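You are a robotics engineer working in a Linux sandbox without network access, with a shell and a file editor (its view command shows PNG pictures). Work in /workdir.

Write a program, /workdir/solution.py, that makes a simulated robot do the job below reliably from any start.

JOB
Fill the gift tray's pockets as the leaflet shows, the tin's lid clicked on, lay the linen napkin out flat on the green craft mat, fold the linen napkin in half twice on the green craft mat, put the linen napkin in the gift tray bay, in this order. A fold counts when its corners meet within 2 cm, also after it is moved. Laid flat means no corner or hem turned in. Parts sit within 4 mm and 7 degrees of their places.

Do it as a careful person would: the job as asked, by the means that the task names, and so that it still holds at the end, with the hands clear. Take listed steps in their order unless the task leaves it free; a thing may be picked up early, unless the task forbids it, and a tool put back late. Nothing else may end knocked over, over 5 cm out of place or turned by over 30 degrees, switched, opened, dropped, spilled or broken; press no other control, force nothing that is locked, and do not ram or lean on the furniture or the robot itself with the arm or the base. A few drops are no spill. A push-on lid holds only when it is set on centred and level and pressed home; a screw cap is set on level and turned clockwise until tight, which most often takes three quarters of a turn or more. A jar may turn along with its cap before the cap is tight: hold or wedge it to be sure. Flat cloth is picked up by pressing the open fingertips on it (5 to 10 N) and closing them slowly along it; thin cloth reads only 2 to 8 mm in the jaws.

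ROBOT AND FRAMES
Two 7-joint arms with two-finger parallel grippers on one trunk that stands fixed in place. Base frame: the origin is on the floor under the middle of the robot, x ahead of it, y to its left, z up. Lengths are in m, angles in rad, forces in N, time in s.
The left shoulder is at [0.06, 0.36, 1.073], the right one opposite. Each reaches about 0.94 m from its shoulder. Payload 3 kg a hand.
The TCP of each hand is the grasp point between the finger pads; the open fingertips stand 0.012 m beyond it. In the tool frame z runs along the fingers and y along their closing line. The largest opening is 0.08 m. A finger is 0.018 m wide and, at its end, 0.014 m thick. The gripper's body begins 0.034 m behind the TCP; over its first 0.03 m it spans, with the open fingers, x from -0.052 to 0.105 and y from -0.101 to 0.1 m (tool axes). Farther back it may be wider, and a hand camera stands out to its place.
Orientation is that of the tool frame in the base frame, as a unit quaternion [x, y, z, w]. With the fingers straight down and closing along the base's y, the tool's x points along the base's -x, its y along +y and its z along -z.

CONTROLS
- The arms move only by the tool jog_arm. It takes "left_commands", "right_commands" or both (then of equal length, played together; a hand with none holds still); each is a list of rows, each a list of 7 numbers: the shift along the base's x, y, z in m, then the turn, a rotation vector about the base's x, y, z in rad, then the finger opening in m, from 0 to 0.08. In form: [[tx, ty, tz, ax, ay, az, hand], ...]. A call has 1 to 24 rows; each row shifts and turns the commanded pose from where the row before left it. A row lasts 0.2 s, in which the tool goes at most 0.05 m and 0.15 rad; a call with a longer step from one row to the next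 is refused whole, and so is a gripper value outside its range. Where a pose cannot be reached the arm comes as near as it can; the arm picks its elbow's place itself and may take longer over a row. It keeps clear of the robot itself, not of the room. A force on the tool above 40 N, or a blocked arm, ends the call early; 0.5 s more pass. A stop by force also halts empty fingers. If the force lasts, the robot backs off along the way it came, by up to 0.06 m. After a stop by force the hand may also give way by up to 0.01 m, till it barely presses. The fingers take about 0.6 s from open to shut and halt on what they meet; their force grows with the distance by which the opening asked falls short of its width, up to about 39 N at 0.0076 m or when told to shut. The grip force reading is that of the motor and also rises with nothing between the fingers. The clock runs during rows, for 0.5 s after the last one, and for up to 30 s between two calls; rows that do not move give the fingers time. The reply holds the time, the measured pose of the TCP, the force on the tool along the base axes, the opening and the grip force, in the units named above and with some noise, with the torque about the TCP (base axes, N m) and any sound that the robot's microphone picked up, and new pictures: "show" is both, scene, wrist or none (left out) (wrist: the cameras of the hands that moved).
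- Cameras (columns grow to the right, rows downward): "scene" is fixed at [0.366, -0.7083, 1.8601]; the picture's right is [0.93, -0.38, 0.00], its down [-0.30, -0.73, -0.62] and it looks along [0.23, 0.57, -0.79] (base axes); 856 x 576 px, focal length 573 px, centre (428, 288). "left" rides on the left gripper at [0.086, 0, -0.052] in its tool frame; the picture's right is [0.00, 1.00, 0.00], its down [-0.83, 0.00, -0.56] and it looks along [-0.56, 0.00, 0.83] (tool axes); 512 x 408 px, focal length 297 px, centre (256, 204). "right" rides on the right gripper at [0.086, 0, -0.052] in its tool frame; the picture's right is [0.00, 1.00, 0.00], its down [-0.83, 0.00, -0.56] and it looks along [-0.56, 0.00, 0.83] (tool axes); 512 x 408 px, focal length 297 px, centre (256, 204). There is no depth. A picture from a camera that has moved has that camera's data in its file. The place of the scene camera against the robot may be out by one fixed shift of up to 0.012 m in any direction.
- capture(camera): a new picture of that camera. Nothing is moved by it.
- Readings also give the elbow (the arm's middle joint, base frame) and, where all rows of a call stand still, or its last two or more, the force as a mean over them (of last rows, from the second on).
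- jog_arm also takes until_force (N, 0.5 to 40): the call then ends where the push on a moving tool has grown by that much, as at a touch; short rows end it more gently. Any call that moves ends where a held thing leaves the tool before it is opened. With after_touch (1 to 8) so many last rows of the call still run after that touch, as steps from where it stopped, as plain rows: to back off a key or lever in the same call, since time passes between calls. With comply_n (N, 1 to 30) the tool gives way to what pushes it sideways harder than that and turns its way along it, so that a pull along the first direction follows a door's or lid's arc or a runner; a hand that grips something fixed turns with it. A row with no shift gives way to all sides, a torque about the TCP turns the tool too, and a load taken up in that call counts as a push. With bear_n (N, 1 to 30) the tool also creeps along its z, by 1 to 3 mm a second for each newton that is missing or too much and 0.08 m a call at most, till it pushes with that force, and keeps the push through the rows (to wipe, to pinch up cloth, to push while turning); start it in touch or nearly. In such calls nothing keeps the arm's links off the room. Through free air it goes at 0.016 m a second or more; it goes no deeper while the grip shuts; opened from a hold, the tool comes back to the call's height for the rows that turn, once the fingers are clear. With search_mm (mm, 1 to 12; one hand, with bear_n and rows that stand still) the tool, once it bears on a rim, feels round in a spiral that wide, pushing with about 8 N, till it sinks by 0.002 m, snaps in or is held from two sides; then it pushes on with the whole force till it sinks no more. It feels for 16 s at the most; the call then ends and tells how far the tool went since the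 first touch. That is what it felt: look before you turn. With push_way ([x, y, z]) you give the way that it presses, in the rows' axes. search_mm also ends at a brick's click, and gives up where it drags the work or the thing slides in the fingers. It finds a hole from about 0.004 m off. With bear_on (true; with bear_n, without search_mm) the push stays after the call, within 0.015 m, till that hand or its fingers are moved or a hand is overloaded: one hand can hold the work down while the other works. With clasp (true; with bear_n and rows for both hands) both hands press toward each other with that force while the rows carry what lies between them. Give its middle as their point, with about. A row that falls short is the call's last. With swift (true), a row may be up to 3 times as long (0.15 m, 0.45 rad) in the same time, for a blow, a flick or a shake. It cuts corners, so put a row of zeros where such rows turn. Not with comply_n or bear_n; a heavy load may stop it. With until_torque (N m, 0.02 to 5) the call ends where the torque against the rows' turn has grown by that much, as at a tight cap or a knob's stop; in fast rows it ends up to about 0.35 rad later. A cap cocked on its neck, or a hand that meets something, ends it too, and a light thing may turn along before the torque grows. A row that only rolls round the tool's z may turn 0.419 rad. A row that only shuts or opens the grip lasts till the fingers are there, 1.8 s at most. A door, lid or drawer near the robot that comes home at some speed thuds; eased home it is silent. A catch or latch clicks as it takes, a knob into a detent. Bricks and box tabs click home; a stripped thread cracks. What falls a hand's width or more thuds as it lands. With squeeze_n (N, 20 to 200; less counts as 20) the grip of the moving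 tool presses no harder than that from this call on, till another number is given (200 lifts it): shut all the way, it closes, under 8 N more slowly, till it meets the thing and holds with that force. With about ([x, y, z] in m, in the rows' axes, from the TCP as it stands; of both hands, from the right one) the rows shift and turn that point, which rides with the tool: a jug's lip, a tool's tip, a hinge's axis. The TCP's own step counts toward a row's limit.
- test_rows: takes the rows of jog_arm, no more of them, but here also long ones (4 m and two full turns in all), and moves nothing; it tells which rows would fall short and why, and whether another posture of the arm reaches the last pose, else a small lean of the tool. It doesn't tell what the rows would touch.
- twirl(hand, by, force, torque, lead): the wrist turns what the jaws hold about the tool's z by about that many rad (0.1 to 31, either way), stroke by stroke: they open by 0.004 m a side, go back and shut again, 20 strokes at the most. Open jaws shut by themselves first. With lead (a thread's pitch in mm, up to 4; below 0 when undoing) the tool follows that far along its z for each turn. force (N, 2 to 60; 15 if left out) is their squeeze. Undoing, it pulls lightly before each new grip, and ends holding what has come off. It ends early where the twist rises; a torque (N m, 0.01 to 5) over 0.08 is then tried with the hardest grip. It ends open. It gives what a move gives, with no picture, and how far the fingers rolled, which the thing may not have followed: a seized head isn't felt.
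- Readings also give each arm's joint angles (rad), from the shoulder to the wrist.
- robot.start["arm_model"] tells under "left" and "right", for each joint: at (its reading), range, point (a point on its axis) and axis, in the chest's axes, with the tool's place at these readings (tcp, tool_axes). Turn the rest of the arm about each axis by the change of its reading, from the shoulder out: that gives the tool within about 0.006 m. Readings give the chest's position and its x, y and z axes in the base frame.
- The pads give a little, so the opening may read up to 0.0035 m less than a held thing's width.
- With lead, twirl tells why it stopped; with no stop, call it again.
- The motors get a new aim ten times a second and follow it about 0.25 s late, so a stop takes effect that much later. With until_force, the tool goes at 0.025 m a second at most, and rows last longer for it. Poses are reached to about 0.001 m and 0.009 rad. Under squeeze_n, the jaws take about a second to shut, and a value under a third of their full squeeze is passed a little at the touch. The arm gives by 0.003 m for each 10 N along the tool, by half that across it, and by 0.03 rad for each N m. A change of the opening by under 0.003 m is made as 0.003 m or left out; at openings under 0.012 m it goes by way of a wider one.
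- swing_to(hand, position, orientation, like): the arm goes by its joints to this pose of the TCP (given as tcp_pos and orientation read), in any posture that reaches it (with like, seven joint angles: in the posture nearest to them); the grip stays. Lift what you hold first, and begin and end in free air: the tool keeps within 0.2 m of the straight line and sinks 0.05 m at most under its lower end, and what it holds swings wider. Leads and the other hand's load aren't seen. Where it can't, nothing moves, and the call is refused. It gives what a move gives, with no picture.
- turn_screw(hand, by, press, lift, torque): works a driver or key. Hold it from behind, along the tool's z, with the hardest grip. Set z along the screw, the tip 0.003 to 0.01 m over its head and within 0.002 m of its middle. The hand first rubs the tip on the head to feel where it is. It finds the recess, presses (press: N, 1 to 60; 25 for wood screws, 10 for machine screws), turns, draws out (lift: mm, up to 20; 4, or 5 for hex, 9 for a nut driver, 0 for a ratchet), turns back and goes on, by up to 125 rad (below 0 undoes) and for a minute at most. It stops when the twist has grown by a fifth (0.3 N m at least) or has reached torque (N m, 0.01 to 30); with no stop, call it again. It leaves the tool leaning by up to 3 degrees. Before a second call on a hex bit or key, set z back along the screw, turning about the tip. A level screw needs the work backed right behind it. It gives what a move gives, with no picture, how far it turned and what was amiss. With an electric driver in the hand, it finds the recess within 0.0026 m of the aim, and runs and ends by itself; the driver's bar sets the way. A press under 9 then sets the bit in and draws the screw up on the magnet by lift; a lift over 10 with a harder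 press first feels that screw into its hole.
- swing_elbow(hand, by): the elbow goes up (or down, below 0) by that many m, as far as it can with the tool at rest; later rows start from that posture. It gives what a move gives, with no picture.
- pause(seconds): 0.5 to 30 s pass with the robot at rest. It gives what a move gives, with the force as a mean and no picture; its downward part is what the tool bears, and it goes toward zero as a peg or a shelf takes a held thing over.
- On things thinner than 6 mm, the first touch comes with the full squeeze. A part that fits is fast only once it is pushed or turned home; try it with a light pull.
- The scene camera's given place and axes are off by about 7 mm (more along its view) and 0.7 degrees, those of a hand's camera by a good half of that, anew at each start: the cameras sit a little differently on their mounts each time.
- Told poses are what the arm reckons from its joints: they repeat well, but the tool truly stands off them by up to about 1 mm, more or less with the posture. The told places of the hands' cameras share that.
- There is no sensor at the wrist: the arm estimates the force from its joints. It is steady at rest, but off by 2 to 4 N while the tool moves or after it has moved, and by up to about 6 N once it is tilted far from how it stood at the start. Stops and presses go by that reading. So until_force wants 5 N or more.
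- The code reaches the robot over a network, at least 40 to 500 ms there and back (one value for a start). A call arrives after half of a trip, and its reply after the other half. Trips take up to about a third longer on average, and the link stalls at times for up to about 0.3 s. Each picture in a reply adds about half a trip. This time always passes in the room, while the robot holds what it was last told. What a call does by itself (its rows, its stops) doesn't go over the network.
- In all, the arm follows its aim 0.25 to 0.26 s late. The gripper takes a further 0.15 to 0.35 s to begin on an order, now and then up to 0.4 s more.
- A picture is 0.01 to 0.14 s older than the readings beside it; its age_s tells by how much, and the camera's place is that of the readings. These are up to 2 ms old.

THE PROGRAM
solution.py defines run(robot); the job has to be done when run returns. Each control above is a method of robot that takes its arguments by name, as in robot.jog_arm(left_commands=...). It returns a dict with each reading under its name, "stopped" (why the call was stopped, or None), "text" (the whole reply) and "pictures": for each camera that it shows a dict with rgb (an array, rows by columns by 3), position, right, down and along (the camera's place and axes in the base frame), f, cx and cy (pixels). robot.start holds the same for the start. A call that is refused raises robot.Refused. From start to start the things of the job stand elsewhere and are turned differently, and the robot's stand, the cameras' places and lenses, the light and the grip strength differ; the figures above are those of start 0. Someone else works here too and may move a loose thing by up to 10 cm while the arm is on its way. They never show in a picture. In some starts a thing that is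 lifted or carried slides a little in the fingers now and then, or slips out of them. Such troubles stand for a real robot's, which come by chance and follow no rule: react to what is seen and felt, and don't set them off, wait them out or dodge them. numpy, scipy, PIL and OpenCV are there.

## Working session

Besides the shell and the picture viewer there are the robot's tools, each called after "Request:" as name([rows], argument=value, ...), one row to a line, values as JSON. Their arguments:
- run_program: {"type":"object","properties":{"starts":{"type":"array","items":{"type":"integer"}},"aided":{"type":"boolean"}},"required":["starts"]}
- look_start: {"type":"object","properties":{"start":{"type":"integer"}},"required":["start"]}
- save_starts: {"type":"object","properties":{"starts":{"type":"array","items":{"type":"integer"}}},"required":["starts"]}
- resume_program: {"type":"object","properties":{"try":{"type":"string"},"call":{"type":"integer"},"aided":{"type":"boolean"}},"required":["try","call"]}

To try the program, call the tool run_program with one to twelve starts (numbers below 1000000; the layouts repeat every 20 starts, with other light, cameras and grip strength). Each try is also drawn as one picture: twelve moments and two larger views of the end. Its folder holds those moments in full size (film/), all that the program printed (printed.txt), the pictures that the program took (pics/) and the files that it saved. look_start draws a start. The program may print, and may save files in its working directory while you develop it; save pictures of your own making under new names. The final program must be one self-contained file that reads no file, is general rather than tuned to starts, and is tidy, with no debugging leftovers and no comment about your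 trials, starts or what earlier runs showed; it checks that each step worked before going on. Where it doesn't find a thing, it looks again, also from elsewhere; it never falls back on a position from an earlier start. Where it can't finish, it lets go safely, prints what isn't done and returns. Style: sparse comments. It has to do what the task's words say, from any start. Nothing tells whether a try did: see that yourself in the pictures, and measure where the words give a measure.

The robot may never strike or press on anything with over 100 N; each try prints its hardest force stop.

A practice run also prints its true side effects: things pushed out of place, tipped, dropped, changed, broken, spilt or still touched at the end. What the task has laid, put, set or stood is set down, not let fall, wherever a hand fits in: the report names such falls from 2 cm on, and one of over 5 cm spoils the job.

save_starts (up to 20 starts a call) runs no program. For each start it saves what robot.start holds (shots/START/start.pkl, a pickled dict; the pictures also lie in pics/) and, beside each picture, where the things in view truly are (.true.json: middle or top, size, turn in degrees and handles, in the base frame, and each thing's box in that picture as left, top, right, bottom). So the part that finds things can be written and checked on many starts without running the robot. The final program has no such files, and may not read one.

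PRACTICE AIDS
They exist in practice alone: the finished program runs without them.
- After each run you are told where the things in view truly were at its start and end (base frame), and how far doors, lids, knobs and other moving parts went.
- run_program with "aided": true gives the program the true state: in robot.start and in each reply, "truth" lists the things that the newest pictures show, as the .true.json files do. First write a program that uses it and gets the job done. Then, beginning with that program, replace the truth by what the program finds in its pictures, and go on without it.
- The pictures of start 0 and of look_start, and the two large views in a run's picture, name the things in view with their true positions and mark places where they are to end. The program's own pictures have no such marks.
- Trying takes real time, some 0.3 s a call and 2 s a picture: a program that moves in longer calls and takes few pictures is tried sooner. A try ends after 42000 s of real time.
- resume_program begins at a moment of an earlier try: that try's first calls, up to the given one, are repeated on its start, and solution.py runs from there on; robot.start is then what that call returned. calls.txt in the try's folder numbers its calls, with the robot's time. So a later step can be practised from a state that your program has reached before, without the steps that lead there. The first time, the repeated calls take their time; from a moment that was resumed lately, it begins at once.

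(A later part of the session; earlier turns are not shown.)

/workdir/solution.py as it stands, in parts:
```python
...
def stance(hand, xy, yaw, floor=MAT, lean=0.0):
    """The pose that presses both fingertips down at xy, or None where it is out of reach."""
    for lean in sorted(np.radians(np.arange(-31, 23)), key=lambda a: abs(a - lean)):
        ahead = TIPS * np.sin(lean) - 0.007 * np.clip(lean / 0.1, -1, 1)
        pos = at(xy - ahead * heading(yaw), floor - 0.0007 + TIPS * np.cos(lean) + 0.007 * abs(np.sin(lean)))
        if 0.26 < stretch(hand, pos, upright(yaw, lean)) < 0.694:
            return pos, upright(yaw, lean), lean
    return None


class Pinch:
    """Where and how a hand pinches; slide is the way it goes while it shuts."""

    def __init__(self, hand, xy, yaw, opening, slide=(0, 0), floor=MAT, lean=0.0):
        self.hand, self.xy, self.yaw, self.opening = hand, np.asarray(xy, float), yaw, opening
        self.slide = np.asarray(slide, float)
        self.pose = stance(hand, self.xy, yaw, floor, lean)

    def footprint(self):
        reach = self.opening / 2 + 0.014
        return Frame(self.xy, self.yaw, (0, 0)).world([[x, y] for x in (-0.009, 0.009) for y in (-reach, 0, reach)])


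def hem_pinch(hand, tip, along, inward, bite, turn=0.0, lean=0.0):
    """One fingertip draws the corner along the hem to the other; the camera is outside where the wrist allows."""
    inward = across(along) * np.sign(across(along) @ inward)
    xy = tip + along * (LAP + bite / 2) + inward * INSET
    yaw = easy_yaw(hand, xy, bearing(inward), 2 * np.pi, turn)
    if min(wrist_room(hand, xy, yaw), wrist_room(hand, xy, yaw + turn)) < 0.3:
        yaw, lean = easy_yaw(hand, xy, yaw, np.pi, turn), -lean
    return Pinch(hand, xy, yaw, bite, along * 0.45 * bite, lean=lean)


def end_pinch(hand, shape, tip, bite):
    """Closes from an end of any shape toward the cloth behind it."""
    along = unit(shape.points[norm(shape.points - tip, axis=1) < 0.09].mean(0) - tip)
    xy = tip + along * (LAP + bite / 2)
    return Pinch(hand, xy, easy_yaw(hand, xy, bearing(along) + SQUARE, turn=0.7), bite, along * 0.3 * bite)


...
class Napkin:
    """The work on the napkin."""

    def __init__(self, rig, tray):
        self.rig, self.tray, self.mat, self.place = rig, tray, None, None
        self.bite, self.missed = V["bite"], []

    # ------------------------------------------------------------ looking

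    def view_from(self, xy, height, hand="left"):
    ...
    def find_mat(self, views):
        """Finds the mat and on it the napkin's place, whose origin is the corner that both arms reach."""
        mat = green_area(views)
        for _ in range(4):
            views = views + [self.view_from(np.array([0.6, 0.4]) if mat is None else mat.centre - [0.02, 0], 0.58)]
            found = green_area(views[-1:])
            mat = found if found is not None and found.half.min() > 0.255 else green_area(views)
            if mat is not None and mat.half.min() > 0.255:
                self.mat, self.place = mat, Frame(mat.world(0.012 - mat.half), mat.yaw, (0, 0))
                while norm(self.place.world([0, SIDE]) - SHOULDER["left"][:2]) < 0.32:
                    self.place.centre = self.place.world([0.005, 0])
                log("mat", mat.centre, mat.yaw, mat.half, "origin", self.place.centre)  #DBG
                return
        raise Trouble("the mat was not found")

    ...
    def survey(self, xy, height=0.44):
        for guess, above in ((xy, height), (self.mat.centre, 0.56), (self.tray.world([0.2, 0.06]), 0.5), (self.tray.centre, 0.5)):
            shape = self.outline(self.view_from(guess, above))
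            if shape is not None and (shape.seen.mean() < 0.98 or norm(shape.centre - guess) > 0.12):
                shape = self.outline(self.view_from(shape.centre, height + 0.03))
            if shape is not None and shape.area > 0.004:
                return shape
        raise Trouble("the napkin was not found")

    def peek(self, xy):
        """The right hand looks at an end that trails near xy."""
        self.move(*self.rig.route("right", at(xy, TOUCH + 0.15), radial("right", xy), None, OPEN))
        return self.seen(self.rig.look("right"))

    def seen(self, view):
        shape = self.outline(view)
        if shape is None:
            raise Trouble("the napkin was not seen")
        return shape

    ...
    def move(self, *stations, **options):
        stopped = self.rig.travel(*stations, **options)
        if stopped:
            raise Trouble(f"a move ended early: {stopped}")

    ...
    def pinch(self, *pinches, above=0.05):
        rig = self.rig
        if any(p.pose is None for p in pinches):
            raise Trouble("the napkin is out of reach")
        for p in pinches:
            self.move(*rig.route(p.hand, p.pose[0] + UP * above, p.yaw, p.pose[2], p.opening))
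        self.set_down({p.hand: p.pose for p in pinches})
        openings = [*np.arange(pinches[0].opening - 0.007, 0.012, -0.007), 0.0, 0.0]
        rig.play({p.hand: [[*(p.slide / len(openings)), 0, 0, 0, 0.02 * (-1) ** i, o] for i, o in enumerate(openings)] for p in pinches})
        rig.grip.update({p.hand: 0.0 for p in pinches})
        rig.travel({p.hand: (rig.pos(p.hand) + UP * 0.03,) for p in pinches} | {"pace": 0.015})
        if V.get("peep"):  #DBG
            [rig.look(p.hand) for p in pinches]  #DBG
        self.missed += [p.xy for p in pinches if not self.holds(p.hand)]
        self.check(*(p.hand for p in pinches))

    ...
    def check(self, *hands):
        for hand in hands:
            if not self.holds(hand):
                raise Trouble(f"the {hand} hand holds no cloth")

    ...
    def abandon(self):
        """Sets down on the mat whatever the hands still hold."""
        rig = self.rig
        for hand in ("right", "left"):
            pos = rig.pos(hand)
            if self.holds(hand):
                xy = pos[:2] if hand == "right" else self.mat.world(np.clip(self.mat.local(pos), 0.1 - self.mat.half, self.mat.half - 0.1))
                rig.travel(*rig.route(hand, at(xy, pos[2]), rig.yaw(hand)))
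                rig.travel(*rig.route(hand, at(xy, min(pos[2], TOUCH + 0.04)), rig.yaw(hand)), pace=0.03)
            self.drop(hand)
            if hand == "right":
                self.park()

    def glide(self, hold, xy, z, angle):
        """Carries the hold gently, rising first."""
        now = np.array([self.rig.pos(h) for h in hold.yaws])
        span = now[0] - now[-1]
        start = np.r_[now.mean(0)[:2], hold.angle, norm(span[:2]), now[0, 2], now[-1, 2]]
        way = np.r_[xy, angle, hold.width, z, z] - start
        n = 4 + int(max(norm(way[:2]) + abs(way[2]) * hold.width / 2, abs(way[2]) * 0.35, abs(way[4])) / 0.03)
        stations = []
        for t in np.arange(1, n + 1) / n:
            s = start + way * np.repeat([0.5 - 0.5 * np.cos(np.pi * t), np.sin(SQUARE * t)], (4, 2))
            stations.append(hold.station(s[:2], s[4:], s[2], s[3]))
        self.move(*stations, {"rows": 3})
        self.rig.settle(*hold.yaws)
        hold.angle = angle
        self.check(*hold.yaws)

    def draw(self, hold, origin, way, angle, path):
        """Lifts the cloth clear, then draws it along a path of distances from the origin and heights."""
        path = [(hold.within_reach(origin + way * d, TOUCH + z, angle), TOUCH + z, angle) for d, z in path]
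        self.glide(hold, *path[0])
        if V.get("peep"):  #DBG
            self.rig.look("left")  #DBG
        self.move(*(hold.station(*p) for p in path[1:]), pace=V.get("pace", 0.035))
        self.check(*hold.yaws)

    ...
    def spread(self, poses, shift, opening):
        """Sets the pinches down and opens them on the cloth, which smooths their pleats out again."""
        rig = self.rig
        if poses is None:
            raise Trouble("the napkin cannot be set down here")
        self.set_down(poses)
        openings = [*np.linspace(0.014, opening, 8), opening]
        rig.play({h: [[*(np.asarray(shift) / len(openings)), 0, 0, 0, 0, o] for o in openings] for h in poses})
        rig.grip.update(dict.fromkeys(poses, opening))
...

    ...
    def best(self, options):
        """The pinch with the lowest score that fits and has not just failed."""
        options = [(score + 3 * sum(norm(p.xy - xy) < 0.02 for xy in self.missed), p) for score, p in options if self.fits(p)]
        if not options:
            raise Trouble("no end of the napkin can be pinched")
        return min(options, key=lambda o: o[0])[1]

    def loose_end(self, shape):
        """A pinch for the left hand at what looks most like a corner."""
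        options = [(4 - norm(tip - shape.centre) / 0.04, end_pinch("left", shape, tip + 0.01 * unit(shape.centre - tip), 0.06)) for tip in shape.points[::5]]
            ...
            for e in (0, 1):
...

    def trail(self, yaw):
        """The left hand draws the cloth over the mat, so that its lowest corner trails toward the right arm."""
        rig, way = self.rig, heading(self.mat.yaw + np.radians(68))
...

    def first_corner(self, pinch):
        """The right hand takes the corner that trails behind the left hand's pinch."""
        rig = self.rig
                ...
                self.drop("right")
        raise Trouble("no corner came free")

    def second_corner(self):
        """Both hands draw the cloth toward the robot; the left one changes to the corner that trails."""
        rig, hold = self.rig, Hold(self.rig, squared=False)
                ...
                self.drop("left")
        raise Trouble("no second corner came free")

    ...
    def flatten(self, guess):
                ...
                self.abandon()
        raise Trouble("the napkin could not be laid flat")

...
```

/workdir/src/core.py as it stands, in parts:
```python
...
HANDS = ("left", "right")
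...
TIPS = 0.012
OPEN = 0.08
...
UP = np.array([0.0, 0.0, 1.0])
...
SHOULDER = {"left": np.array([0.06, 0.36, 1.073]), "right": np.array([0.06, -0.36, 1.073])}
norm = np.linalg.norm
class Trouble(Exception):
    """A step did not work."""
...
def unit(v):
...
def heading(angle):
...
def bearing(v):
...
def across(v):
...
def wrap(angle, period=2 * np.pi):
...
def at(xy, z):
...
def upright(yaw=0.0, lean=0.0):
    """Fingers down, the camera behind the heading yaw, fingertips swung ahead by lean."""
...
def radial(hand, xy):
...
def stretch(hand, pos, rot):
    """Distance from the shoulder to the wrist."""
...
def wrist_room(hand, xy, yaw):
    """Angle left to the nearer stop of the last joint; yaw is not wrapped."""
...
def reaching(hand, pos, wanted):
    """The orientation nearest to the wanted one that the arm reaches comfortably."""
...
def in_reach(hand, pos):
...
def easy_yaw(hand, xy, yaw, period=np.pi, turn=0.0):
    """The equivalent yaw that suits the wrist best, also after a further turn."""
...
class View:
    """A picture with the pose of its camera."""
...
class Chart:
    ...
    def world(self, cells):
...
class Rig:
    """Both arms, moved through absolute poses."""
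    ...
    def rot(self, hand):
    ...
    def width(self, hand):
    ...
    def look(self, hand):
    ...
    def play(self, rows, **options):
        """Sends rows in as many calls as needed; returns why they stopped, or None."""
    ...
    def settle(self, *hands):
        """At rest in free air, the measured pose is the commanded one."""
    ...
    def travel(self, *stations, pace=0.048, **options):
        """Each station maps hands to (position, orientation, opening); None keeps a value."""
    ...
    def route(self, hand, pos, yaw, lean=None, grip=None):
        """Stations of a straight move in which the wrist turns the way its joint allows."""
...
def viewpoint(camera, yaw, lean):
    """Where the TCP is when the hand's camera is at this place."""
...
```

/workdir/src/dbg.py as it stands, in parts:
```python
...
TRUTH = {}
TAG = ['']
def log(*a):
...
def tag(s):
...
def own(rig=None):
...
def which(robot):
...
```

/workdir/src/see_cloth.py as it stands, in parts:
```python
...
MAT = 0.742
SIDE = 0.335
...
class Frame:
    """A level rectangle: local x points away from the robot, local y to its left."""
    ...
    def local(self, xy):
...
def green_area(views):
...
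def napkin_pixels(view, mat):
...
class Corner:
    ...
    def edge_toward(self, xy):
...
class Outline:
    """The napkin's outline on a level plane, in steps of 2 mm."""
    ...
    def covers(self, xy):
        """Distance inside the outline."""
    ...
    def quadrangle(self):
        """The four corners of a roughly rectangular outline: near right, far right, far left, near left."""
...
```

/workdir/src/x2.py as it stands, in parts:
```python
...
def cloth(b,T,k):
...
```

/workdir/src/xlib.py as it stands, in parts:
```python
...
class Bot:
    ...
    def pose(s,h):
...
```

View /workdir/v/a.png

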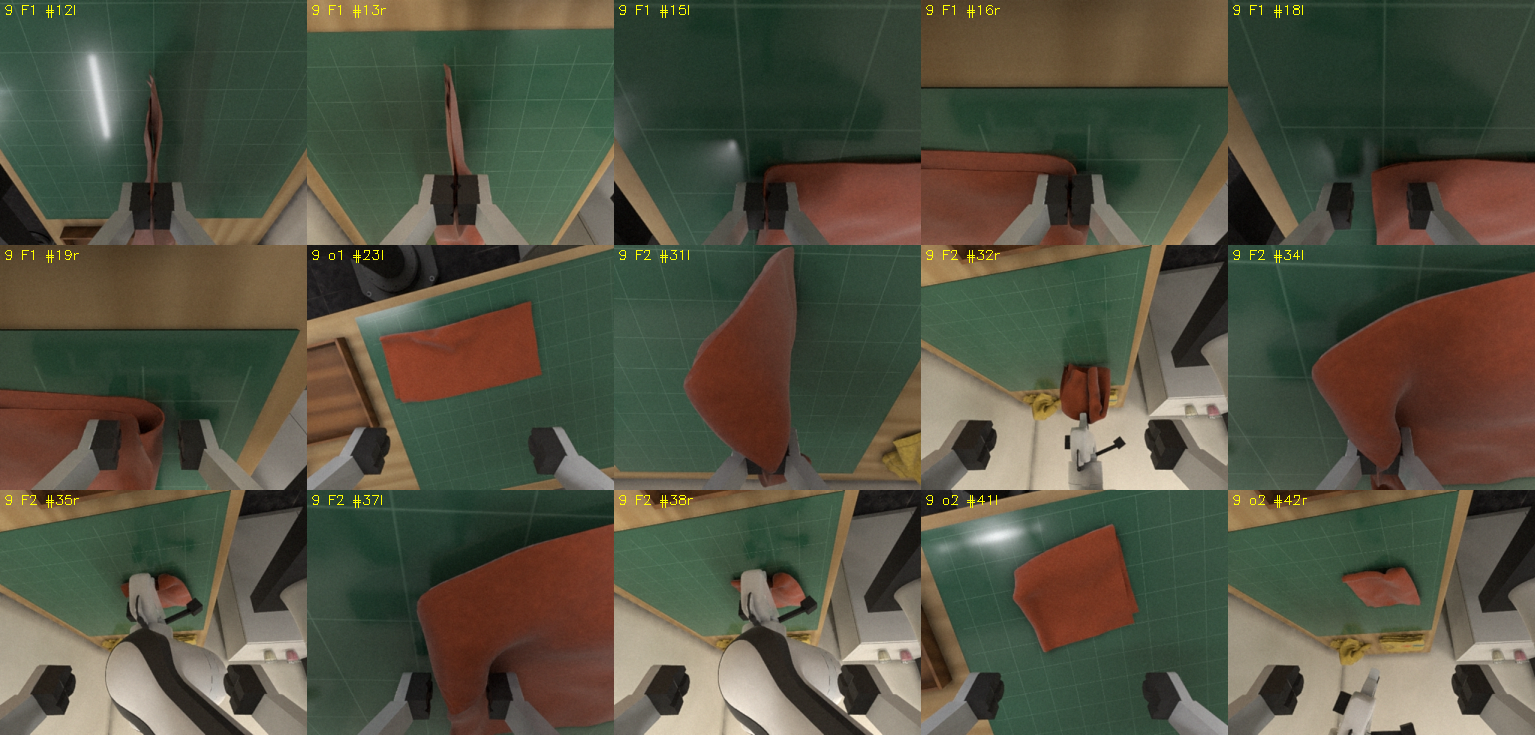

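```bash
cd /workdir; cp src/cloth.py src/cloth_v3.py; cat > src/cloth.py <<'EOF'


# ---------------------------------------------------------------- handling the napkin

TOUCH = MAT + TIPS
BITE = 0.05
INSET = 0.007
SQUARE = np.pi / 2


def stance(hand, xy, yaw, floor=MAT, lean=0.0):
    """The pose that presses both fingertips down at xy, or None where it is out of reach."""
    for lean in sorted(np.radians(np.arange(-31, 23)), key=lambda a: abs(a - lean)):
        ahead = TIPS * np.sin(lean) - 0.007 * np.clip(lean / 0.1, -1, 1)
        pos = at(xy - ahead * heading(yaw), floor - 0.0007 + TIPS * np.cos(lean) + 0.007 * abs(np.sin(lean)))
        if 0.26 < stretch(hand, pos, upright(yaw, lean)) < 0.694:
            return pos, upright(yaw, lean), lean
    return None


class Pinch:
    """Where and how a hand pinches; slide is the way it goes while it shuts."""

    def __init__(self, hand, xy, yaw, opening, slide=(0, 0), floor=MAT, lean=0.0):
        self.hand, self.xy, self.yaw, self.opening = hand, np.asarray(xy, float), yaw, opening
        self.slide = np.asarray(slide, float)
        self.pose = stance(hand, self.xy, yaw, floor, lean)
        if self.pose and stretch(hand, self.pose[0] + at(slide, 0), self.pose[1]) > 0.694:
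            ahead = stance(hand, self.xy + slide, yaw, floor, lean)
            self.pose = ahead and stance(hand, self.xy, yaw, floor, ahead[2])

    def footprint(self):
        reach = self.opening / 2 + 0.014
        return Frame(self.xy, self.yaw, (0, 0)).world([[x, y] for x in (-0.009, 0.009) for y in (-reach, 0, reach)])


def hem_pinch(hand, tip, along, inward, bite, turn=0.0, lap=0.01):
    """One fingertip draws the corner along the hem to the other; the camera is outside where the wrist allows."""
    inward = across(along) * np.sign(across(along) @ inward)
    xy = tip + along * (lap + bite / 2) + inward * INSET
    yaw = easy_yaw(hand, xy, bearing(inward), 2 * np.pi, turn)
    if min(wrist_room(hand, xy, yaw), wrist_room(hand, xy, yaw + turn)) < 0.3:
        yaw = easy_yaw(hand, xy, yaw, np.pi, turn)
    return Pinch(hand, xy, yaw, bite, along * 0.45 * bite)


def end_pinch(hand, shape, tip, bite):
    """Closes from an end of any shape toward the cloth behind it."""
    along = unit(shape.points[norm(shape.points - tip, axis=1) < 0.09].mean(0) - tip)
    xy = tip + along * (0.01 + bite / 2)
    return Pinch(hand, xy, easy_yaw(hand, xy, bearing(along) + SQUARE, turn=0.7), bite, along * 0.3 * bite)


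class Hold:
    """Cloth held by one hand or taut between both; its angle is the bearing from the right side to the left one."""

    def __init__(self, rig, width=None, squared=True, lean=0.0, angle=None):
        span = (rig.pos("left") - rig.pos("right"))[:2]
        hands = HANDS if angle is None else HANDS[:1]
        self.angle, self.width = (bearing(span), width or norm(span)) if angle is None else (angle, 0.0)
        self.lean = lean
        self.yaws = {h: rig.yaw(h) - self.angle for h in hands}
        if squared and angle is None:
            self.yaws = {h: yaw - wrap(yaw, np.pi) for h, yaw in self.yaws.items()}

    def places(self, xy, angle, width=None):
        half = (width or self.width) / 2 * heading(angle)
        return {h: xy + (half if h == "left" else -half) for h in self.yaws}

    def station(self, xy, heights, angle, width=None):
        station = {}
        for (hand, place), z in zip(self.places(xy, angle, width).items(), np.broadcast_to(heights, 2)):
            station[hand] = at(place, z), reaching(hand, at(place, z), upright(angle + self.yaws[hand], self.lean))
        return station

    def within_reach(self, xy, z, angle):
        for _ in range(40):
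            place = self.places(xy, angle).get("right")
            if place is None or in_reach("right", at(place, z)):
                break
            xy = xy - 0.005 * heading(radial("right", place) * (z > 0.9))
        return xy


class Napkin:
    """The work on the napkin."""

    def __init__(self, rig, tray):
        self.rig, self.tray, self.mat, self.place = rig, tray, None, None
        self.missed = []

    # ------------------------------------------------------------ looking

    def view_from(self, xy, height, hand="left"):
        rig, xy, lean = self.rig, np.asarray(xy, float), np.radians(-20)
        yaw = float(np.clip(radial(hand, xy), -0.3, 0.3)) if hand == "left" else radial(hand, xy)
        pos = viewpoint(at(xy - heading(yaw) * height * 0.15, MAT + height), yaw, lean)
        while stretch(hand, pos, upright(yaw, lean)) > 0.68:
            pos, lean = pos - at(heading(radial(hand, pos)) * 0.015, 0), lean + 0.03
        rig.travel(*rig.route(hand, pos, yaw, lean, OPEN))
        return rig.look(hand)

    def find_mat(self, views):
        """Finds the mat and on it the napkin's place, whose origin is the corner that both arms reach."""
        mat = green_area(views)
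        for _ in range(4):
            views = views + [self.view_from(np.array([0.6, 0.4]) if mat is None else mat.centre - [0.02, 0], 0.58)]
            found = green_area(views[-1:])
            mat = found if found is not None and found.half.min() > 0.255 else green_area(views)
            if mat is not None and mat.half.min() > 0.255:
                self.mat, self.place = mat, Frame(mat.world(0.012 - mat.half), mat.yaw, (0, 0))
                while norm(self.place.world([0, SIDE]) - SHOULDER["left"][:2]) < 0.29 or self.place.centre[0] < 0.33:
                    self.place.centre = self.place.world([0.005, 0])
                log("mat", mat.centre, mat.yaw, mat.half, "origin", self.place.centre)  #DBG
                return
        raise Trouble("the mat was not found")

    def outline(self, view, z=MAT + 0.002):
        mask = napkin_pixels(view, self.mat)
        shape = None if mask is None else Outline(view, mask, z)
        if shape is not None:  #DBG
            log("outline", round(shape.area / SIDE ** 2, 3), [(c.tip.round(3).tolist(), int(c.angle), np.round(c.lengths, 2).tolist(), round(float(c.doubt), 1)) for c in shape.corners if c.doubt < 6])  #DBG
        return shape

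    def survey(self, xy, height=0.44):
        for guess, above in ((xy, height), (self.mat.centre, 0.56), (self.tray.world([0.2, 0.06]), 0.5), (self.tray.centre, 0.5)):
            shape = self.outline(self.view_from(guess, above))
            if shape is not None and (shape.seen.mean() < 0.98 or norm(shape.centre - guess) > 0.12):
                shape = self.outline(self.view_from(shape.centre, height + 0.03))
            if shape is not None and shape.area > 0.004:
                return shape
        raise Trouble("the napkin was not found")

    def peek(self, xy):
        """The right hand looks at an end that trails near xy."""
        self.move(*self.rig.route("right", at(xy, TOUCH + 0.15), radial("right", xy), None, OPEN))
        return self.seen(self.rig.look("right"))

    def seen(self, view):
        shape = self.outline(view)
        if shape is None:
            raise Trouble("the napkin was not seen")
        return shape

    # ------------------------------------------------------------ moves

    def move(self, *stations, **options):
        stopped = self.rig.travel(*stations, **options)
        if stopped:
            raise Trouble(f"a move ended early: {stopped}")

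    def park(self):
        rig = self.rig
        pos = rig.pos("right")
        rig.travel({"right": (at(pos, max(pos[2], 0.88)),)}, *rig.route("right", at([0.40, self.tray.centre[1] - 0.3], 1.0), 0.3, 0.0))

    def fits(self, pinch):
        feet = pinch.footprint()
        return bool(pinch.pose and not self.tray.holds(feet, -0.006).any() and self.tray.local(pinch.xy)[1] > 0.03
                    and self.mat.local(feet)[:, 0].min() > -self.mat.half[0] - 0.025)

    def hover(self, pinches, above=0.05):
        if any(p.pose is None for p in pinches):
            raise Trouble("the napkin is out of reach")
        for p in pinches:
            self.move(*self.rig.route(p.hand, p.pose[0] + UP * above, p.yaw, p.pose[2], p.opening))
        self.move({p.hand: (p.pose[0] + UP * 0.016, p.pose[1]) for p in pinches} | {"pace": 0.03})
        self.rig.settle(*(p.hand for p in pinches))

    def nip(self, *pinches):
        """Sets the hovering fingertips down and closes them along the cloth, without a rest in between."""
        rig, rows = self.rig, {}
        steps = int(max(p.opening for p in pinches) / 0.0065)
        for p in pinches:
            down = np.r_[p.pose[0] - rig.pos(p.hand), (p.pose[1] * rig.rot(p.hand).inv()).as_rotvec()]
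            openings = [*np.linspace(p.opening, 0.013, steps)[1:], 0.0, 0.0, 0.0]
            rows[p.hand] = [[*(down * t), p.opening] for t in (0.4, 0.3, 0.2, 0.1)] + [
                [*(p.slide / len(openings)), 0, 0, 0, 0.02 * (-1) ** i, o] for i, o in enumerate(openings)]
            rig.grip[p.hand] = 0.0
        rig.play(rows)

    def pinch(self, *pinches, above=0.05):
        rig = self.rig
        self.hover(pinches, above)
        self.nip(*pinches)
        rig.travel({p.hand: (rig.pos(p.hand) + UP * 0.025,) for p in pinches} | {"pace": 0.013})
        self.missed += [p.xy for p in pinches if not self.holds(p.hand)]
        self.check(*(p.hand for p in pinches))

    def holds(self, hand):
        return self.rig.grip[hand] < 0.01 and self.rig.width(hand) >= 0.0011

    def check(self, *hands):
        for hand in hands:
            if not self.holds(hand):
                raise Trouble(f"the {hand} hand holds no cloth")

    def drop(self, *hands):
        rig = self.rig
        rig.travel({h: (None, None, 0.04) for h in hands} | {"rows": 1}, {h: (rig.pos(h) + UP * 0.08,) for h in hands})

    def abandon(self):
        """Sets down on the mat whatever the hands still hold."""
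        rig = self.rig
        for hand in ("right", "left"):
            pos = rig.pos(hand)
            if self.holds(hand) and not (hand == "right" and self.holds("left")):
                xy = self.place.world([0.1, 0.08] if hand == "right" else [0.2, 0.22])
                high = max(pos[2], TOUCH + (0.1 if self.mat.holds(pos, 0.03) else 0.4))
                rig.travel(*rig.route(hand, at(pos, high), rig.yaw(hand)))
                rig.travel(*rig.route(hand, at(xy, high), rig.yaw(hand)), pace=0.035)
                rig.travel(*rig.route(hand, at(xy, TOUCH + 0.03), rig.yaw(hand)), pace=0.03)
            self.drop(hand)
            if hand == "right":
                self.park()

    def glide(self, hold, xy, z, angle):
        """Carries the hold gently, rising first."""
        now = np.array([self.rig.pos(h) for h in hold.yaws])
        span = now[0] - now[-1]
        start = np.r_[now.mean(0)[:2], hold.angle, norm(span[:2]), now[0, 2], now[-1, 2]]
        way = np.r_[xy, angle, hold.width, z, z] - start
        n = 4 + int(max(norm(way[:2]) + abs(way[2]) * hold.width / 2, abs(way[2]) * 0.35, abs(way[4])) / 0.03)
        stations = []
        for t in np.arange(1, n + 1) / n:
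            s = start + way * np.repeat([0.5 - 0.5 * np.cos(np.pi * t), np.sin(SQUARE * t)], (4, 2))
            stations.append(hold.station(s[:2], s[4:], s[2], s[3]))
        self.move(*stations, {"rows": 3})
        self.rig.settle(*hold.yaws)
        hold.angle = angle
        self.check(*hold.yaws)

    def draw(self, hold, origin, way, angle, path, pace=0.035):
        """Lifts the cloth clear, then draws it along a path of distances from the origin and heights."""
        places = self.mat.local([origin + way * d for d, _ in path])
        places[:, 0] = np.minimum(places[:, 0], self.mat.half[0] - 0.06)
        path = [(hold.within_reach(xy, TOUCH + z, angle), TOUCH + z, angle) for xy, (_, z) in zip(self.mat.world(places), path)]
        self.glide(hold, *path[0])
        self.move(*(hold.station(*p) for p in path[1:]), pace=pace)
        self.check(*hold.yaws)

    def stances(self, hold, xy, angle, floor=MAT):
        poses = {h: stance(h, place, angle + hold.yaws[h], floor, hold.lean) for h, place in hold.places(xy, angle).items()}
        if None in poses.values():
            raise Trouble("the napkin cannot be set down here")
        return poses

    def spread(self, poses, shift, opening):
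        """Sets the pinches down and opens them on the cloth, which smooths their pleats out again."""
        rig = self.rig
        rig.travel({h: (pose[0] + UP * 0.005, pose[1]) for h, pose in poses.items()} | {"pace": 0.008},
                   {h: pose[:2] for h, pose in poses.items()} | {"pace": 0.003})
        openings = [*np.linspace(0.014, opening, 8), opening, opening]
        rig.play({h: [[*(np.asarray(shift) / len(openings)), 0, 0, 0, 0.02 * (-1) ** i, o] for i, o in enumerate(openings)] for h in poses})
        rig.grip.update(dict.fromkeys(poses, opening))
        rig.travel({h: (rig.pos(h) + UP * 0.02,) for h in poses} | {"pace": 0.01}, {h: (rig.pos(h) + UP * 0.1,) for h in poses})

    def shove(self, xy, yaw, path, opening=OPEN):
        """The left fingertips press on the cloth and take it along a path of places and turns."""
        rig, turn = self.rig, path[-1][1]
        yaw = easy_yaw("left", xy, yaw, turn=turn)
        press = Pinch("left", xy, yaw, opening)
        self.hover([press])
        z, stations, last = press.pose[0][2], [], (xy, 0.0)
        for place, turn in path:
            rows = int(max(norm(place - last[0]) / 0.018, abs(turn - last[1]) / 0.12)) + 1
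            stations.append({"left": (at(place, z), upright(yaw + turn)), "rows": rows})
            last = place, turn
        rig.travel({"left": press.pose[:2], "pace": 0.005}, *stations, {"left": (at(last[0], z + 0.06),), "pace": 0.025})

    # ------------------------------------------------------------ laying it out

    def lay(self, hold, end, way, hang):
        """Draws the napkin out behind the hands, which end low at end."""
        self.draw(hold, end, way, self.mat.yaw + SQUARE,
                  [(-hang - 0.085, hang + 0.04), (-hang - 0.02, hang - 0.035), (-0.16, 0.135), (-0.035, 0.045), (0, 0.026)])

    def relay(self, pinches):
        """Lays the napkin out afresh by its near corners. The hands land backward, so that the hem comes to lie outward."""
        way, taken, back = -heading(self.mat.yaw), V["bite"] + V["lap"], V["back"]
        self.pinch(*pinches)
        hold = Hold(self.rig, SIDE - 2 * INSET + V["taut"])
        end = self.place.world([taken + 0.008, SIDE / 2])
        self.lay(hold, end, way, SIDE - taken)
        poses = self.stances(hold, end - way * back, hold.angle)
        self.move(hold.station(end, TOUCH + V["lap"] + 0.006, hold.angle), {h: (p[0] + UP * 0.005, p[1]) for h, p in poses.items()}, pace=0.01)
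        self.spread(poses, way * (V["bite"] / 2 + back + 0.008), V["bite"] + 0.008)

    def near_corners(self, shape):
        """Pinches for two neighbouring corners behind which the cloth lies away from the robot."""
        options = []
        for a, b in itertools.permutations(shape.corners, 2):
            line, length = unit(b.tip - a.tip), norm(b.tip - a.tip)
            turn = wrap(self.mat.yaw + SQUARE - bearing(line))
            if not (-1.1 < turn < 0.8 and SIDE - 0.06 < length < SIDE + 0.02 and max(a.inward @ across(line), b.inward @ across(line)) < 0):
                continue
            ea, eb = a.edge_toward(b.tip), b.edge_toward(a.tip)
            pinches = [hem_pinch(h, c.tip, c.edges[1 - e], c.inward, V["bite"], turn, V["lap"]) for h, c, e in (("left", b, eb), ("right", a, ea))]
            crooked = np.arccos(np.clip([a.edges[ea] @ line, b.edges[eb] @ -line], -1, 1)).max()
            doubt = a.doubt + b.doubt + ((SIDE - length) / 0.025) ** 2 + (crooked / 0.35) ** 2
            log("pair", a.tip, b.tip, round(length, 3), round(float(doubt), 1), list(map(self.fits, pinches)))  #DBG
            if doubt < 8 and all(map(self.fits, pinches)):
                options.append((doubt, pinches))
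        return min(options, key=lambda o: o[0])[1] if options else None

    def best(self, options):
        """The pinch with the lowest score that fits and has not just failed."""
        options = [(score + 2 * sum(norm(p.xy - xy) < 0.02 for xy in self.missed), p) for score, p in options if self.fits(p)]
        if not options:
            raise Trouble("no end of the napkin can be pinched")
        return min(options, key=lambda o: o[0])[1]

    def loose_end(self, shape):
        """A pinch for the left hand at what looks most like a corner."""
        options = [(4 - norm(tip - shape.centre) / 0.04, end_pinch("left", shape, tip + 0.01 * unit(shape.centre - tip), 0.06)) for tip in shape.points[::5]]
        for c in shape.corners:
            for e in (0, 1):
                score = min(c.doubt, 5) - norm(c.tip - shape.centre) / 0.04 - min(c.lengths[e], 0.08) / 0.1
                options.append((score, hem_pinch("left", c.tip, c.edges[e], c.inward, 0.055 if self.missed else 0.042)))
        return self.best(options)

    def trail(self):
        """The left hand draws the cloth over the mat, so that its lowest corner trails toward the right arm."""
        rig, way, yaw = self.rig, heading(self.mat.yaw + np.radians(68)), np.radians(-90)
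        aims = [self.place.world(np.array([0.10, 0.08]) * t) for t in np.arange(1, -0.5, -0.1)]
        aim = next((a for a in aims if norm(a - SHOULDER["right"][:2]) < 0.73), aims[-1])
        poses = [at(aim + way * d, TOUCH + z) for d, z in ((-0.13, 0.47), (0.33, 0.09), (0.38, 0.08))]
        self.move({"left": (at(rig.pos("left"), TOUCH + 0.2),)}, *rig.route("left", poses[0], yaw), {"rows": 4})
        self.check("left")
        self.move(*({"left": (p, reaching("left", p, upright(yaw)))} for p in poses[1:]), pace=0.04)
        self.check("left")
        return aim, way

    def first_corner(self, pinch):
        """The right hand takes the corner that trails behind the left hand's pinch."""
        rig = self.rig
        tag("P")  #DBG
        self.pinch(pinch, above=0.08)
        aim, way = self.trail()
        for bite in (BITE, 0.07):
            tag("A")  #DBG
            held, shape = rig.pos("left")[:2], self.peek(aim + 0.02 * way)
            points = shape.points[shape.seen & (norm(shape.points - aim, axis=1) < 0.3)]
            hang = norm(points - held, axis=1).max(initial=0)
            log("hang", hang)  #DBG
            if hang < 0.285:
                break
            options = [(3 + (hang - norm(tip - held)) / 0.015, end_pinch("right", shape, tip, bite)) for tip in points[::3] if norm(tip - held) > hang - 0.03]
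            for c in shape.corners:
                for e in (0, 1):
                    score = c.doubt + max(hang - norm(c.tip - held), 0) / 0.025 + 0.5 * (across(c.inward) @ c.edges[e] < 0) + (c.lengths[e] < 0.05)
                    options.append((score, hem_pinch("right", c.tip, c.edges[e], c.inward, bite, 0.7)))
            try:
                return self.pinch(self.best(o for o in options if o[0] < 6))
            except Trouble:
                log("A MISS"); print("a", end="")  #DBG
                self.drop("right")
        self.move({"left": (at(rig.pos("left"), TOUCH + 0.03),)})
        self.drop("left")
        raise Trouble("no corner came free")

    def second_corner(self):
        """Both hands draw the cloth toward the robot; the left one changes to the corner that trails."""
        rig, hold = self.rig, Hold(self.rig, squared=False)
        tag("S3")  #DBG
        hold.width = max(hold.width - 0.008, 0.255)
        end = self.place.world([0.01, 0.03 + hold.width / 2])
        self.draw(hold, end, -heading(self.mat.yaw), self.mat.yaw + SQUARE, [(-0.38, 0.33), (-0.31, 0.25), (-0.16, 0.13), (-0.035, 0.04), (0, 0.025)])
        self.drop("left")
        for bite in (BITE, 0.07):
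            tag("D")  #DBG
            held, shape = rig.pos("right")[:2], self.seen(self.view_from(self.place.world([0.22, 0.24]), 0.36))
            options = []
            for c in shape.corners:
                depth, away = self.place.local(c.tip)[0], norm(c.tip - held)
                if depth > 0.12 and 0.25 < away < 0.36:
                    edge = c.edges[1 - c.edge_toward(held)]
                    grip = hem_pinch("left", c.tip, edge, c.inward, bite, 0.8) if c.doubt < 4 else end_pinch("left", shape, c.tip, bite)
                    options.append((min(c.doubt, 4) + abs(away - 0.32) / 0.025 - depth / 0.06, grip))
            try:
                return self.pinch(self.best(options))
            except Trouble:
                log("D MISS"); print("d", end="")  #DBG
                self.drop("left")
        self.drop("right")
        raise Trouble("no second corner came free")

    def gather(self, shape):
        """From any heap to a napkin that lies spread out with two free corners near the robot."""
        rig, way = self.rig, heading(self.mat.yaw)
        self.first_corner(self.loose_end(shape))
        self.second_corner()
        tag("S4")  #DBG
        hold = Hold(rig, float(np.clip(norm(rig.pos("left") - rig.pos("right")), 0.255, SIDE - 2 * INSET)))
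        end = hold.within_reach(self.place.world([SIDE - 0.025, SIDE / 2]), TOUCH + 0.02, self.mat.yaw + SQUARE)
        self.lay(hold, end, way, SIDE - 0.05)
        self.move(hold.station(end - way * 0.02, TOUCH + 0.008, hold.angle), pace=0.012)
        self.drop(*HANDS)

    def overhang(self, shape):
        """The shift that brings a spread napkin back on to the mat, if it needs one."""
        shift = np.maximum(0.008 - self.mat.half - self.mat.local(shape.points).min(0), 0)
        return (shift + 0.012 * (shift > 0)) @ self.mat.axes if shape.area > 0.6 * SIDE ** 2 and shift.max() > 0.018 else None

    def pull(self, shape, shift):
        """Drags the napkin by its leading side."""
        way, xy = unit(shift), shape.centre
        while shape.covers(xy + way * 0.045) > 0 and self.mat.local(xy + shift)[0] < self.mat.half[0] - 0.07:
            xy = xy + way * 0.005
        self.shove(xy, bearing(way), [(xy + shift, 0.0)])

    def is_flat(self, shape):
        quad = shape.quadrangle()
        if quad is None:
            return False
        sides = norm(quad - np.roll(quad, 1, 0), axis=1)
        dent = max(abs(cv2.pointPolygonTest(np.float32(quad * 1000), tuple(map(float, p * 1000)), True)) for p in shape.points) / 1000
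        log("flat?", sides, dent, shape.area / SIDE ** 2)  #DBG
        return sides.min() > SIDE - 0.018 and dent < 0.012 and shape.area > 0.93 * SIDE ** 2 and self.mat.holds(quad, -0.01).all()

    def flatten(self, guess):
        lays = 0
        for _ in range(V["rounds"]):
            tag("o")  #DBG
            shape, guess = self.survey(guess), self.place.world([0.17, 0.19])
            status()  #DBG
            if self.is_flat(shape):
                return shape
            shift, pinches = self.overhang(shape), self.near_corners(shape) if lays < 3 else None
            try:
                if shift is not None and not pinches:
                    tag("U"); print("U", end="")  #DBG
                    self.pull(shape, shift)
                elif pinches:
                    tag("L"); print("L", end="")  #DBG
                    lays += 1
                    self.relay(pinches)
                else:
                    print("G", end="")  #DBG
                    lays = 0
                    self.gather(shape)
                self.missed = []
                self.park()
            except Trouble as trouble:
                log("TROUBLE", trouble); print("!" + TAG[0], end=" ")  #DBG
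                self.abandon()
        raise Trouble("the napkin could not be laid flat")

    # ------------------------------------------------------------ folding

    def drape(self, hold, crease, way, angle, bite, thick):
        """Lays the doubled cloth down behind its crease and lets the crease tip over."""
        rig, hang = self.rig, (SIDE - bite) / 2
        self.draw(hold, crease - way * bite / 2, way, angle,
                  [(-hang - 0.05, hang + 0.03), (-hang - 0.005, hang - 0.02), (-0.075, 0.075), (-0.025, 0.03), (0, thick + 0.004)], 0.03)
        rig.travel({h: (rig.aim[h][0] + at(way * 0.012, 0.002), None, 0.03) for h in hold.yaws} | {"rows": 4})
        rig.travel({h: (rig.aim[h][0] + at(way * 0.04, 0.012),) for h in hold.yaws} | {"pace": 0.015},
                   {h: (rig.aim[h][0] + at(way * 0.04, 0.1),) for h in hold.yaws})
EOF
cat > src/xlib3.py <<'EOF'
import os
V = dict(bite=0.05, lap=0.012, back=0.025, taut=0.0, rounds=7)
RUN = int(os.path.basename(os.getcwd())[:3]) if os.path.basename(os.getcwd())[:3].isdigit() else 0
def status():
    print(TRUTH['linen napkin']['lies_open'], end=' ')
def gaps(n=6):
    c = own(); print(np.int32(sorted([1000 * norm(c[i] - c[j]) for i in range(4) for j in range(i)]))[:n].tolist(), 'h%d' % (1000 * (TRUTH['linen napkin']['top_z'] - MAT)), end=' ')
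def setup(robot, M):
    rig = Rig(robot); M = np.array(M)
    nap = Napkin(rig, Frame(M + [-0.12, -0.48], 0, (0.113, 0.152))); nap.mat = Frame(M, 0, (0.265, 0.29))
    nap.place = Frame([max(M[0] - 0.253, 0.335), M[1] - 0.278], 0, (0, 0))
    return rig, nap
def guarded(f):
    def run(robot):
        try: f(robot)
        except Trouble as e: log('TROUBLE', e); print(TAG[0], str(e)[:80])
        except Exception: log(traceback.format_exc()); print(traceback.format_exc()[-400:])
    return run
def begin(robot):
    rig = Rig(robot)
    rig.travel(*rig.route('right', [0.40, -0.3, 1.0], 0.3, 0.0))
    nap = Napkin(rig, Frame((0, 0), 0, (0.113, 0.152)))
    nap.find_mat([View(robot.start['pictures']['left'])])
    nap.tray.centre = np.array(TRUTH['green craft mat']['top'][:2]) + [-0.12, -0.48]
    return rig, nap
EOF
cat > src/x17.py <<'EOF'
VAR = {}
for i, k in enumerate([3, 13, 0, 10, 8, 5, 1, 9, 14, 4, 11, 6]):
    VAR[k] = dict(lap=[0.012, 0.018][i % 2], back=[0.02, 0.032][(i // 2) % 2], b1=[0.06, 0.078][(i // 3) % 2], f2=['two', 'one', 'two'][i % 3], t=['T2', 'T3'][(i // 2 + i) % 2])
def mirror(p, a, b):
    n = across(unit(b - a)); return p - 2 * ((p - a) @ n) * n
def crease_loop(nap, pairs, make, line_of, bite):
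    rig = nap.rig
    for k in range(4):
        P = make(); nap.hover(P[::-1], 0.04); nap.nip(*P)
        for p in P: rig.look(p.hand)
        a, b = line_of(P); c = own()[:, :2]; u = unit(b - a)
        e = np.array([mirror(c[i].mean(0), a, b) - c[j].mean(0) for i, j in pairs]); e = np.stack([e @ across(u), e @ u], 1)
        print('e', np.int32(e * 1000).tolist(), end=' '); log('e', e)
        held = all(nap.holds(p.hand) for p in P)
        if not held: print('miss', end=' ')
        if held and (k == 3 or (k > 0 and norm(e, axis=1).max() < 0.007)): return P
        op = np.linspace(0.014, bite - 0.025, 6)
        rig.play({p.hand: [[0, 0, 0, 0, 0, 0.02 * (-1) ** i, o] for i, o in enumerate(op)] for p in P}); rig.grip.update({p.hand: op[-1] for p in P})
        rig.travel({p.hand: (rig.pos(p.hand) + UP * 0.03,) for p in P} | {'pace': 0.012})
        for p in P: rig.look(p.hand)
    raise Trouble('no crease grip')
def fold1(nap, shape):
    rig = nap.rig; tag('F1'); X = heading(nap.mat.yaw); c = own()[:, :2]; q = shape.quadrangle()
    idx = [int(np.argmin(norm(c - p, axis=1))) for p in q]
    def make():
        q = own()[idx, :2]; r, l = (q[0] + q[1]) / 2, (q[2] + q[3]) / 2; line = unit(l - r)
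        return [Pinch(h, m + s * line * 0.012, easy_yaw(h, m, bearing(s * line), 2 * np.pi), V['b1']) for h, m, s in (('left', l, -1), ('right', r, 1))]
    crease_loop(nap, [([idx[0]], [idx[1]]), ([idx[3]], [idx[2]])], make, lambda P: (rig.pos('right')[:2], rig.pos('left')[:2]), V['b1'])
    nap.drape(Hold(rig, squared=False), nap.place.world([0.05, 0.185]), -X, nap.mat.yaw + SQUARE, V['b1'], 0.003)
    nap.park(); tag('o1'); shape = nap.survey(nap.place.world([0.13, 0.185]), 0.4); print('F1', end=' '); gaps(2)
    return shape, (idx[:2], idx[2:])
def fold2(nap, shape, pair):
    rig = nap.rig; X = heading(nap.mat.yaw); bite = 0.078; angle = nap.mat.yaw + SQUARE
    ends = lambda: [own()[p, :2].mean(0) for p in pair]
    r, l = ends(); tag('W'); mid = shape.centre; turn = wrap(nap.mat.yaw + np.pi - bearing(l - r))
    nap.shove(mid, bearing(l - r) - SQUARE, [(nap.place.world([0.185, 0.19]), 0.3 * turn), (nap.place.world([0.185, 0.17]), 0.7 * turn), (nap.place.world([0.175, 0.10]), turn)])
    tag('o1b'); shape = nap.survey(nap.place.world([0.17, 0.1]), 0.4); print('W', end=' '); gaps(2)
    q = shape.quadrangle(); width = norm(q[2] + q[3] - q[0] - q[1]) / 2; log('width', width); tag('F2')
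    lean = float(np.arcsin(max(0.262 - (width - 0.03), 0) / 0.38))
    def make():
        far, near = ends(); m = (far + near) / 2; n = -across(unit(far - near))
        if V['f2'] == 'one':
            return [Pinch('left', m + n * 0.075, easy_yaw('left', m, bearing(n), 2 * np.pi), bite, floor=MAT + 0.001)]
        return [Pinch(h, m + n * d, easy_yaw(h, m, bearing(s * n), 2 * np.pi), bite, floor=MAT + 0.001, lean=lean) for h, d, s in (('left', 0.016, 1), ('right', width - 0.016, -1))]
    if V['f2'] == 'one':
        crease_loop(nap, [pair], make, lambda P: (rig.pos('left')[:2] + 0.1 * heading(P[0].yaw), rig.pos('left')[:2]), bite)
        hold = Hold(rig, angle=rig.yaw('left') + np.pi)
    else:
        crease_loop(nap, [pair], make, lambda P: (rig.pos('right')[:2], rig.pos('left')[:2]), bite)
        hold = Hold(rig, squared=False, lean=lean)
    nap.drape(hold, nap.place.world([0.05, 0.11]), -X, angle, bite, 0.006)
    nap.park(); tag('o2'); shape = nap.survey(nap.place.world([0.13, 0.11]), 0.3); print('F2', V['f2'], end=' '); gaps()
    return shape
def stow(nap, shape):
    rig = nap.rig; tag('T'); bay = nap.tray.world([0, 0.04]); X = heading(nap.mat.yaw); q = shape.quadrangle()
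    if q is None: raise Trouble('no quad')
    r, l, way = (q[0], q[3], -X) if V['t'] == 'T2' else (q[1], q[2], X)
    out = across(unit(l - r)) * np.sign(across(unit(l - r)) @ way); inset = 0.02
    nap.pinch(Pinch('left', (r + l) / 2 - out * inset, bearing(l - r) - SQUARE, 0.07, floor=MAT + 0.003))
    hold = Hold(rig, angle=bearing(l - r)); hang = 0.16 - inset; end = bay + way * (0.08 - inset); angle = nap.mat.yaw + SQUARE
    nap.move({'left': (at(rig.pos('left')[:2] - way * 0.05, TOUCH + hang + 0.07),)}, pace=0.03)
    nap.draw(hold, end, way, angle, [(-hang - 0.03, hang + 0.07), (-hang - 0.015, hang + 0.01), (-0.08, 0.08), (-0.02, 0.04), (0.005, 0.028)])
    nap.spread(nap.stances(hold, end, angle, 0.745 + 0.004), (0, 0), 0.078)
    tag('o3'); nap.survey(bay, 0.3); print(V['t'], end=' '); gaps()
@guarded
def run(robot):
    V.update(VAR[which(robot)]); log(V); rig, nap = begin(robot)
    shape = nap.flatten(nap.mat.world([0.09, -0.41])); print('@%d' % rig.ncall, end=' ')
    stow(nap, fold2(nap, *fold1(nap, shape)))
EOF
cat > b.sh <<'EOF'
#!/bin/bash
cd /workdir/src; cat core.py see_cloth.py cloth.py dbg.py xlib3.py $1.py > ../solution.py; python3 -m py_compile ../solution.py
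EOF
./b.sh x17; cat mock.py | head -70
```

```text
import sys,os,pickle,json,numpy as np,cv2
from scipy.spatial.transform import Rotation as Rot
class Mock:
    class Refused(Exception): pass
    def __init__(s,k,g):
        s.start=pickle.load(open(f'/workdir/shots/{k}/start.pkl','rb')); s.g=g
        T={}
        for c in('scene','left','right'):
            for t in json.load(open(f'/workdir/shots/{k}/pics/000_{c}.true.json'))['things']: T[t['name']]=t
        s.T=T; T['linen napkin']['lies_open']=1; s.start['truth']=list(T.values()); s.M=np.array(T['green craft mat']['top'][:2])
        s.st={k:v for k,v in s.start.items() if k not in('pictures','arm_model')}; s.st['text']=''
        s.yaw={h:0.0 for h in('left','right')}; s.shape=None
    def rep(s): return dict(s.st,pictures={},stopped=None)
    def jog_arm(s,**a):
        for h in('left','right'):
            rows=a.get(h+'_commands')
            if rows is None: continue
            assert 1<=len(rows)<=24
            for r in rows:
                m=3 if a.get('swift') else 1
                assert np.linalg.norm(r[:3])<=0.05*m+1e-9 and np.linalg.norm(r[3:6])<=0.15*m+1e-9 and 0<=r[6]<=0.08,r
                p=np.array(s.st[h+'_tcp_pos'])+r[:3]; R=Rot.from_rotvec(r[3:6])*Rot.from_quat(s.st[h+'_orientation'])
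                s.st[h+'_tcp_pos']=p.tolist(); s.st[h+'_orientation']=R.as_quat().tolist(); s.st[h+'_grip_width']=max(r[6],0.002)
                y=R.apply([0,1,0]); s.yaw[h]+=s.g['wrap'](np.arctan2(y[1],y[0])-np.pi/2-s.yaw[h])
                q=list(s.st[h+'_joint angles']); q[6]=(s.yaw[h]-s.g['radial'](h,p))*(1 if h=='left' else -1); s.st[h+'_joint angles']=q
                d=s.g['stretch'](h,p,R)
                if h=='right' and p[2]<0.78: s.last=p[:2]
                if not 0.24<d<0.705 or not -3.64<q[6]<2.07: print('  !',s.g['TAG'][0],h,p.round(3),round(d,3),round(q[6],2))
        W=[np.array(s.st[h+'_tcp_pos'])-0.19*Rot.from_quat(s.st[h+'_orientation']).apply([0,0,1]) for h in('left','right')]
        if np.linalg.norm(W[0]-W[1])<0.248: print('  ! wrists',s.g['TAG'][0],np.linalg.norm(W[0]-W[1]))
        s.st['t']+=0.5+0.2*len(rows or a.get('left_commands')); return s.rep()
    def pause(s,**a): return s.rep()
    def capture(s,camera):
        R=Rot.from_quat(s.st[camera+'_orientation']); pos=np.array(s.st[camera+'_tcp_pos'])+R.apply([0.086,0,-0.052])
        p=dict(position=pos,right=R.apply([0,1,0]),down=R.apply([-0.829,0,-0.559]),along=R.apply([-0.559,0,0.829]),f=297.,cx=256,cy=204,rgb=np.zeros((408,512,3),np.uint8))
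        v=s.g['View'](p); xy=v.on_plane(np.stack(np.meshgrid(np.arange(512),np.arange(408)),-1),0.743)[...,:2]
        im=p['rgb']; im[:]=(180,150,110); im[(np.abs(xy-s.M)<[0.265,0.29]).all(-1)]=(60,90,75)
        poly=s.shape(s); m=np.ones(xy.shape[:2],bool); c=poly.mean(0)
        for a,b in zip(poly,np.roll(poly,-1,0)):
            n=np.array([a[1]-b[1],b[0]-a[0]]); m&=((xy-a)@n)*((c-a)@n)>0
        im[m]=(140,68,48)
        return dict(s.rep(),pictures={camera:p})
def shape(s):
    t=s.g['TAG'][0]; nap=s.g['NAP'][0]; sq=np.array([[0,0],[1,0],[1,1],[0,1.]]); H=s.g['heading']
    def out(p): s.T['linen napkin']['own_corners']=np.c_[p,np.zeros(4)].tolist(); return p
    if t=='': return s.M+[0.02,-0.5]+sq*0.15
    W=nap.place.world
    if t=='o':
        s.n=s.g['ROUND'][0]
        if s.n==1: return s.M+[0.02,-0.5]+sq*0.15
        if s.n==2: return W([[0,0],[.335,0],[.335,.3],[.1,.3],[0,.2]])
        if s.n==3: return W([[0.03,0.0],[.3,0.0],[.3,.335],[0.03,.335]])
        return out(W(sq*0.335))
    R=lambda a:np.array([H(a),H(a+np.pi/2)])
    if t=='A':
        return np.array(s.st['left_tcp_pos'][:2])-H(1.19)*0.36+sq@R(0.4)*0.15
    if t=='D':
        return np.array(s.st['right_tcp_pos'][:2])+H(0.7)*0.32+sq@R(0.7+np.pi/2)*0.2
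    if t in('o1','F1') or t=='F2' and not s.g['NAP'][0].rig.grip['left']<0.01: return out(W([getattr(nap,'dx',0),0.075])+(sq*[0.167,0.335])@R(np.radians(-25)))
    if t in('o2','T','F2'): return out(W([0.05,0.14])+((sq-[0,0.5])*0.165)@R(np.radians(10)))
    if t=='o3': return s.M+[-0.2,-0.52]+sq*0.167
    return W(sq*0.335)
if __name__=='__main__':
    src=open('/workdir/solution.py').read(); os.chdir('/workdir/mockdir')
    for k in map(int,sys.argv[1:]):
        g={}; exec(compile(src,'solution','exec'),g); g['NAP']=[]; g['ROUND']=[0]; t0=g['tag']; g['tag']=lambda t,g=g,t0=t0:(t0(t),g['ROUND'].__setitem__(0,g['ROUND'][0]+(t=='o')))
        init=g['Napkin'].__init__
        def ini(self,*a,init=init,g=g): init(self,*a); g['NAP'].append(self)
        g['Napkin'].__init__=ini
        m=Mock(k,g); m.shape=shape; print('start',k); g['run'](m); print(' t',round(m.st['t']))
```

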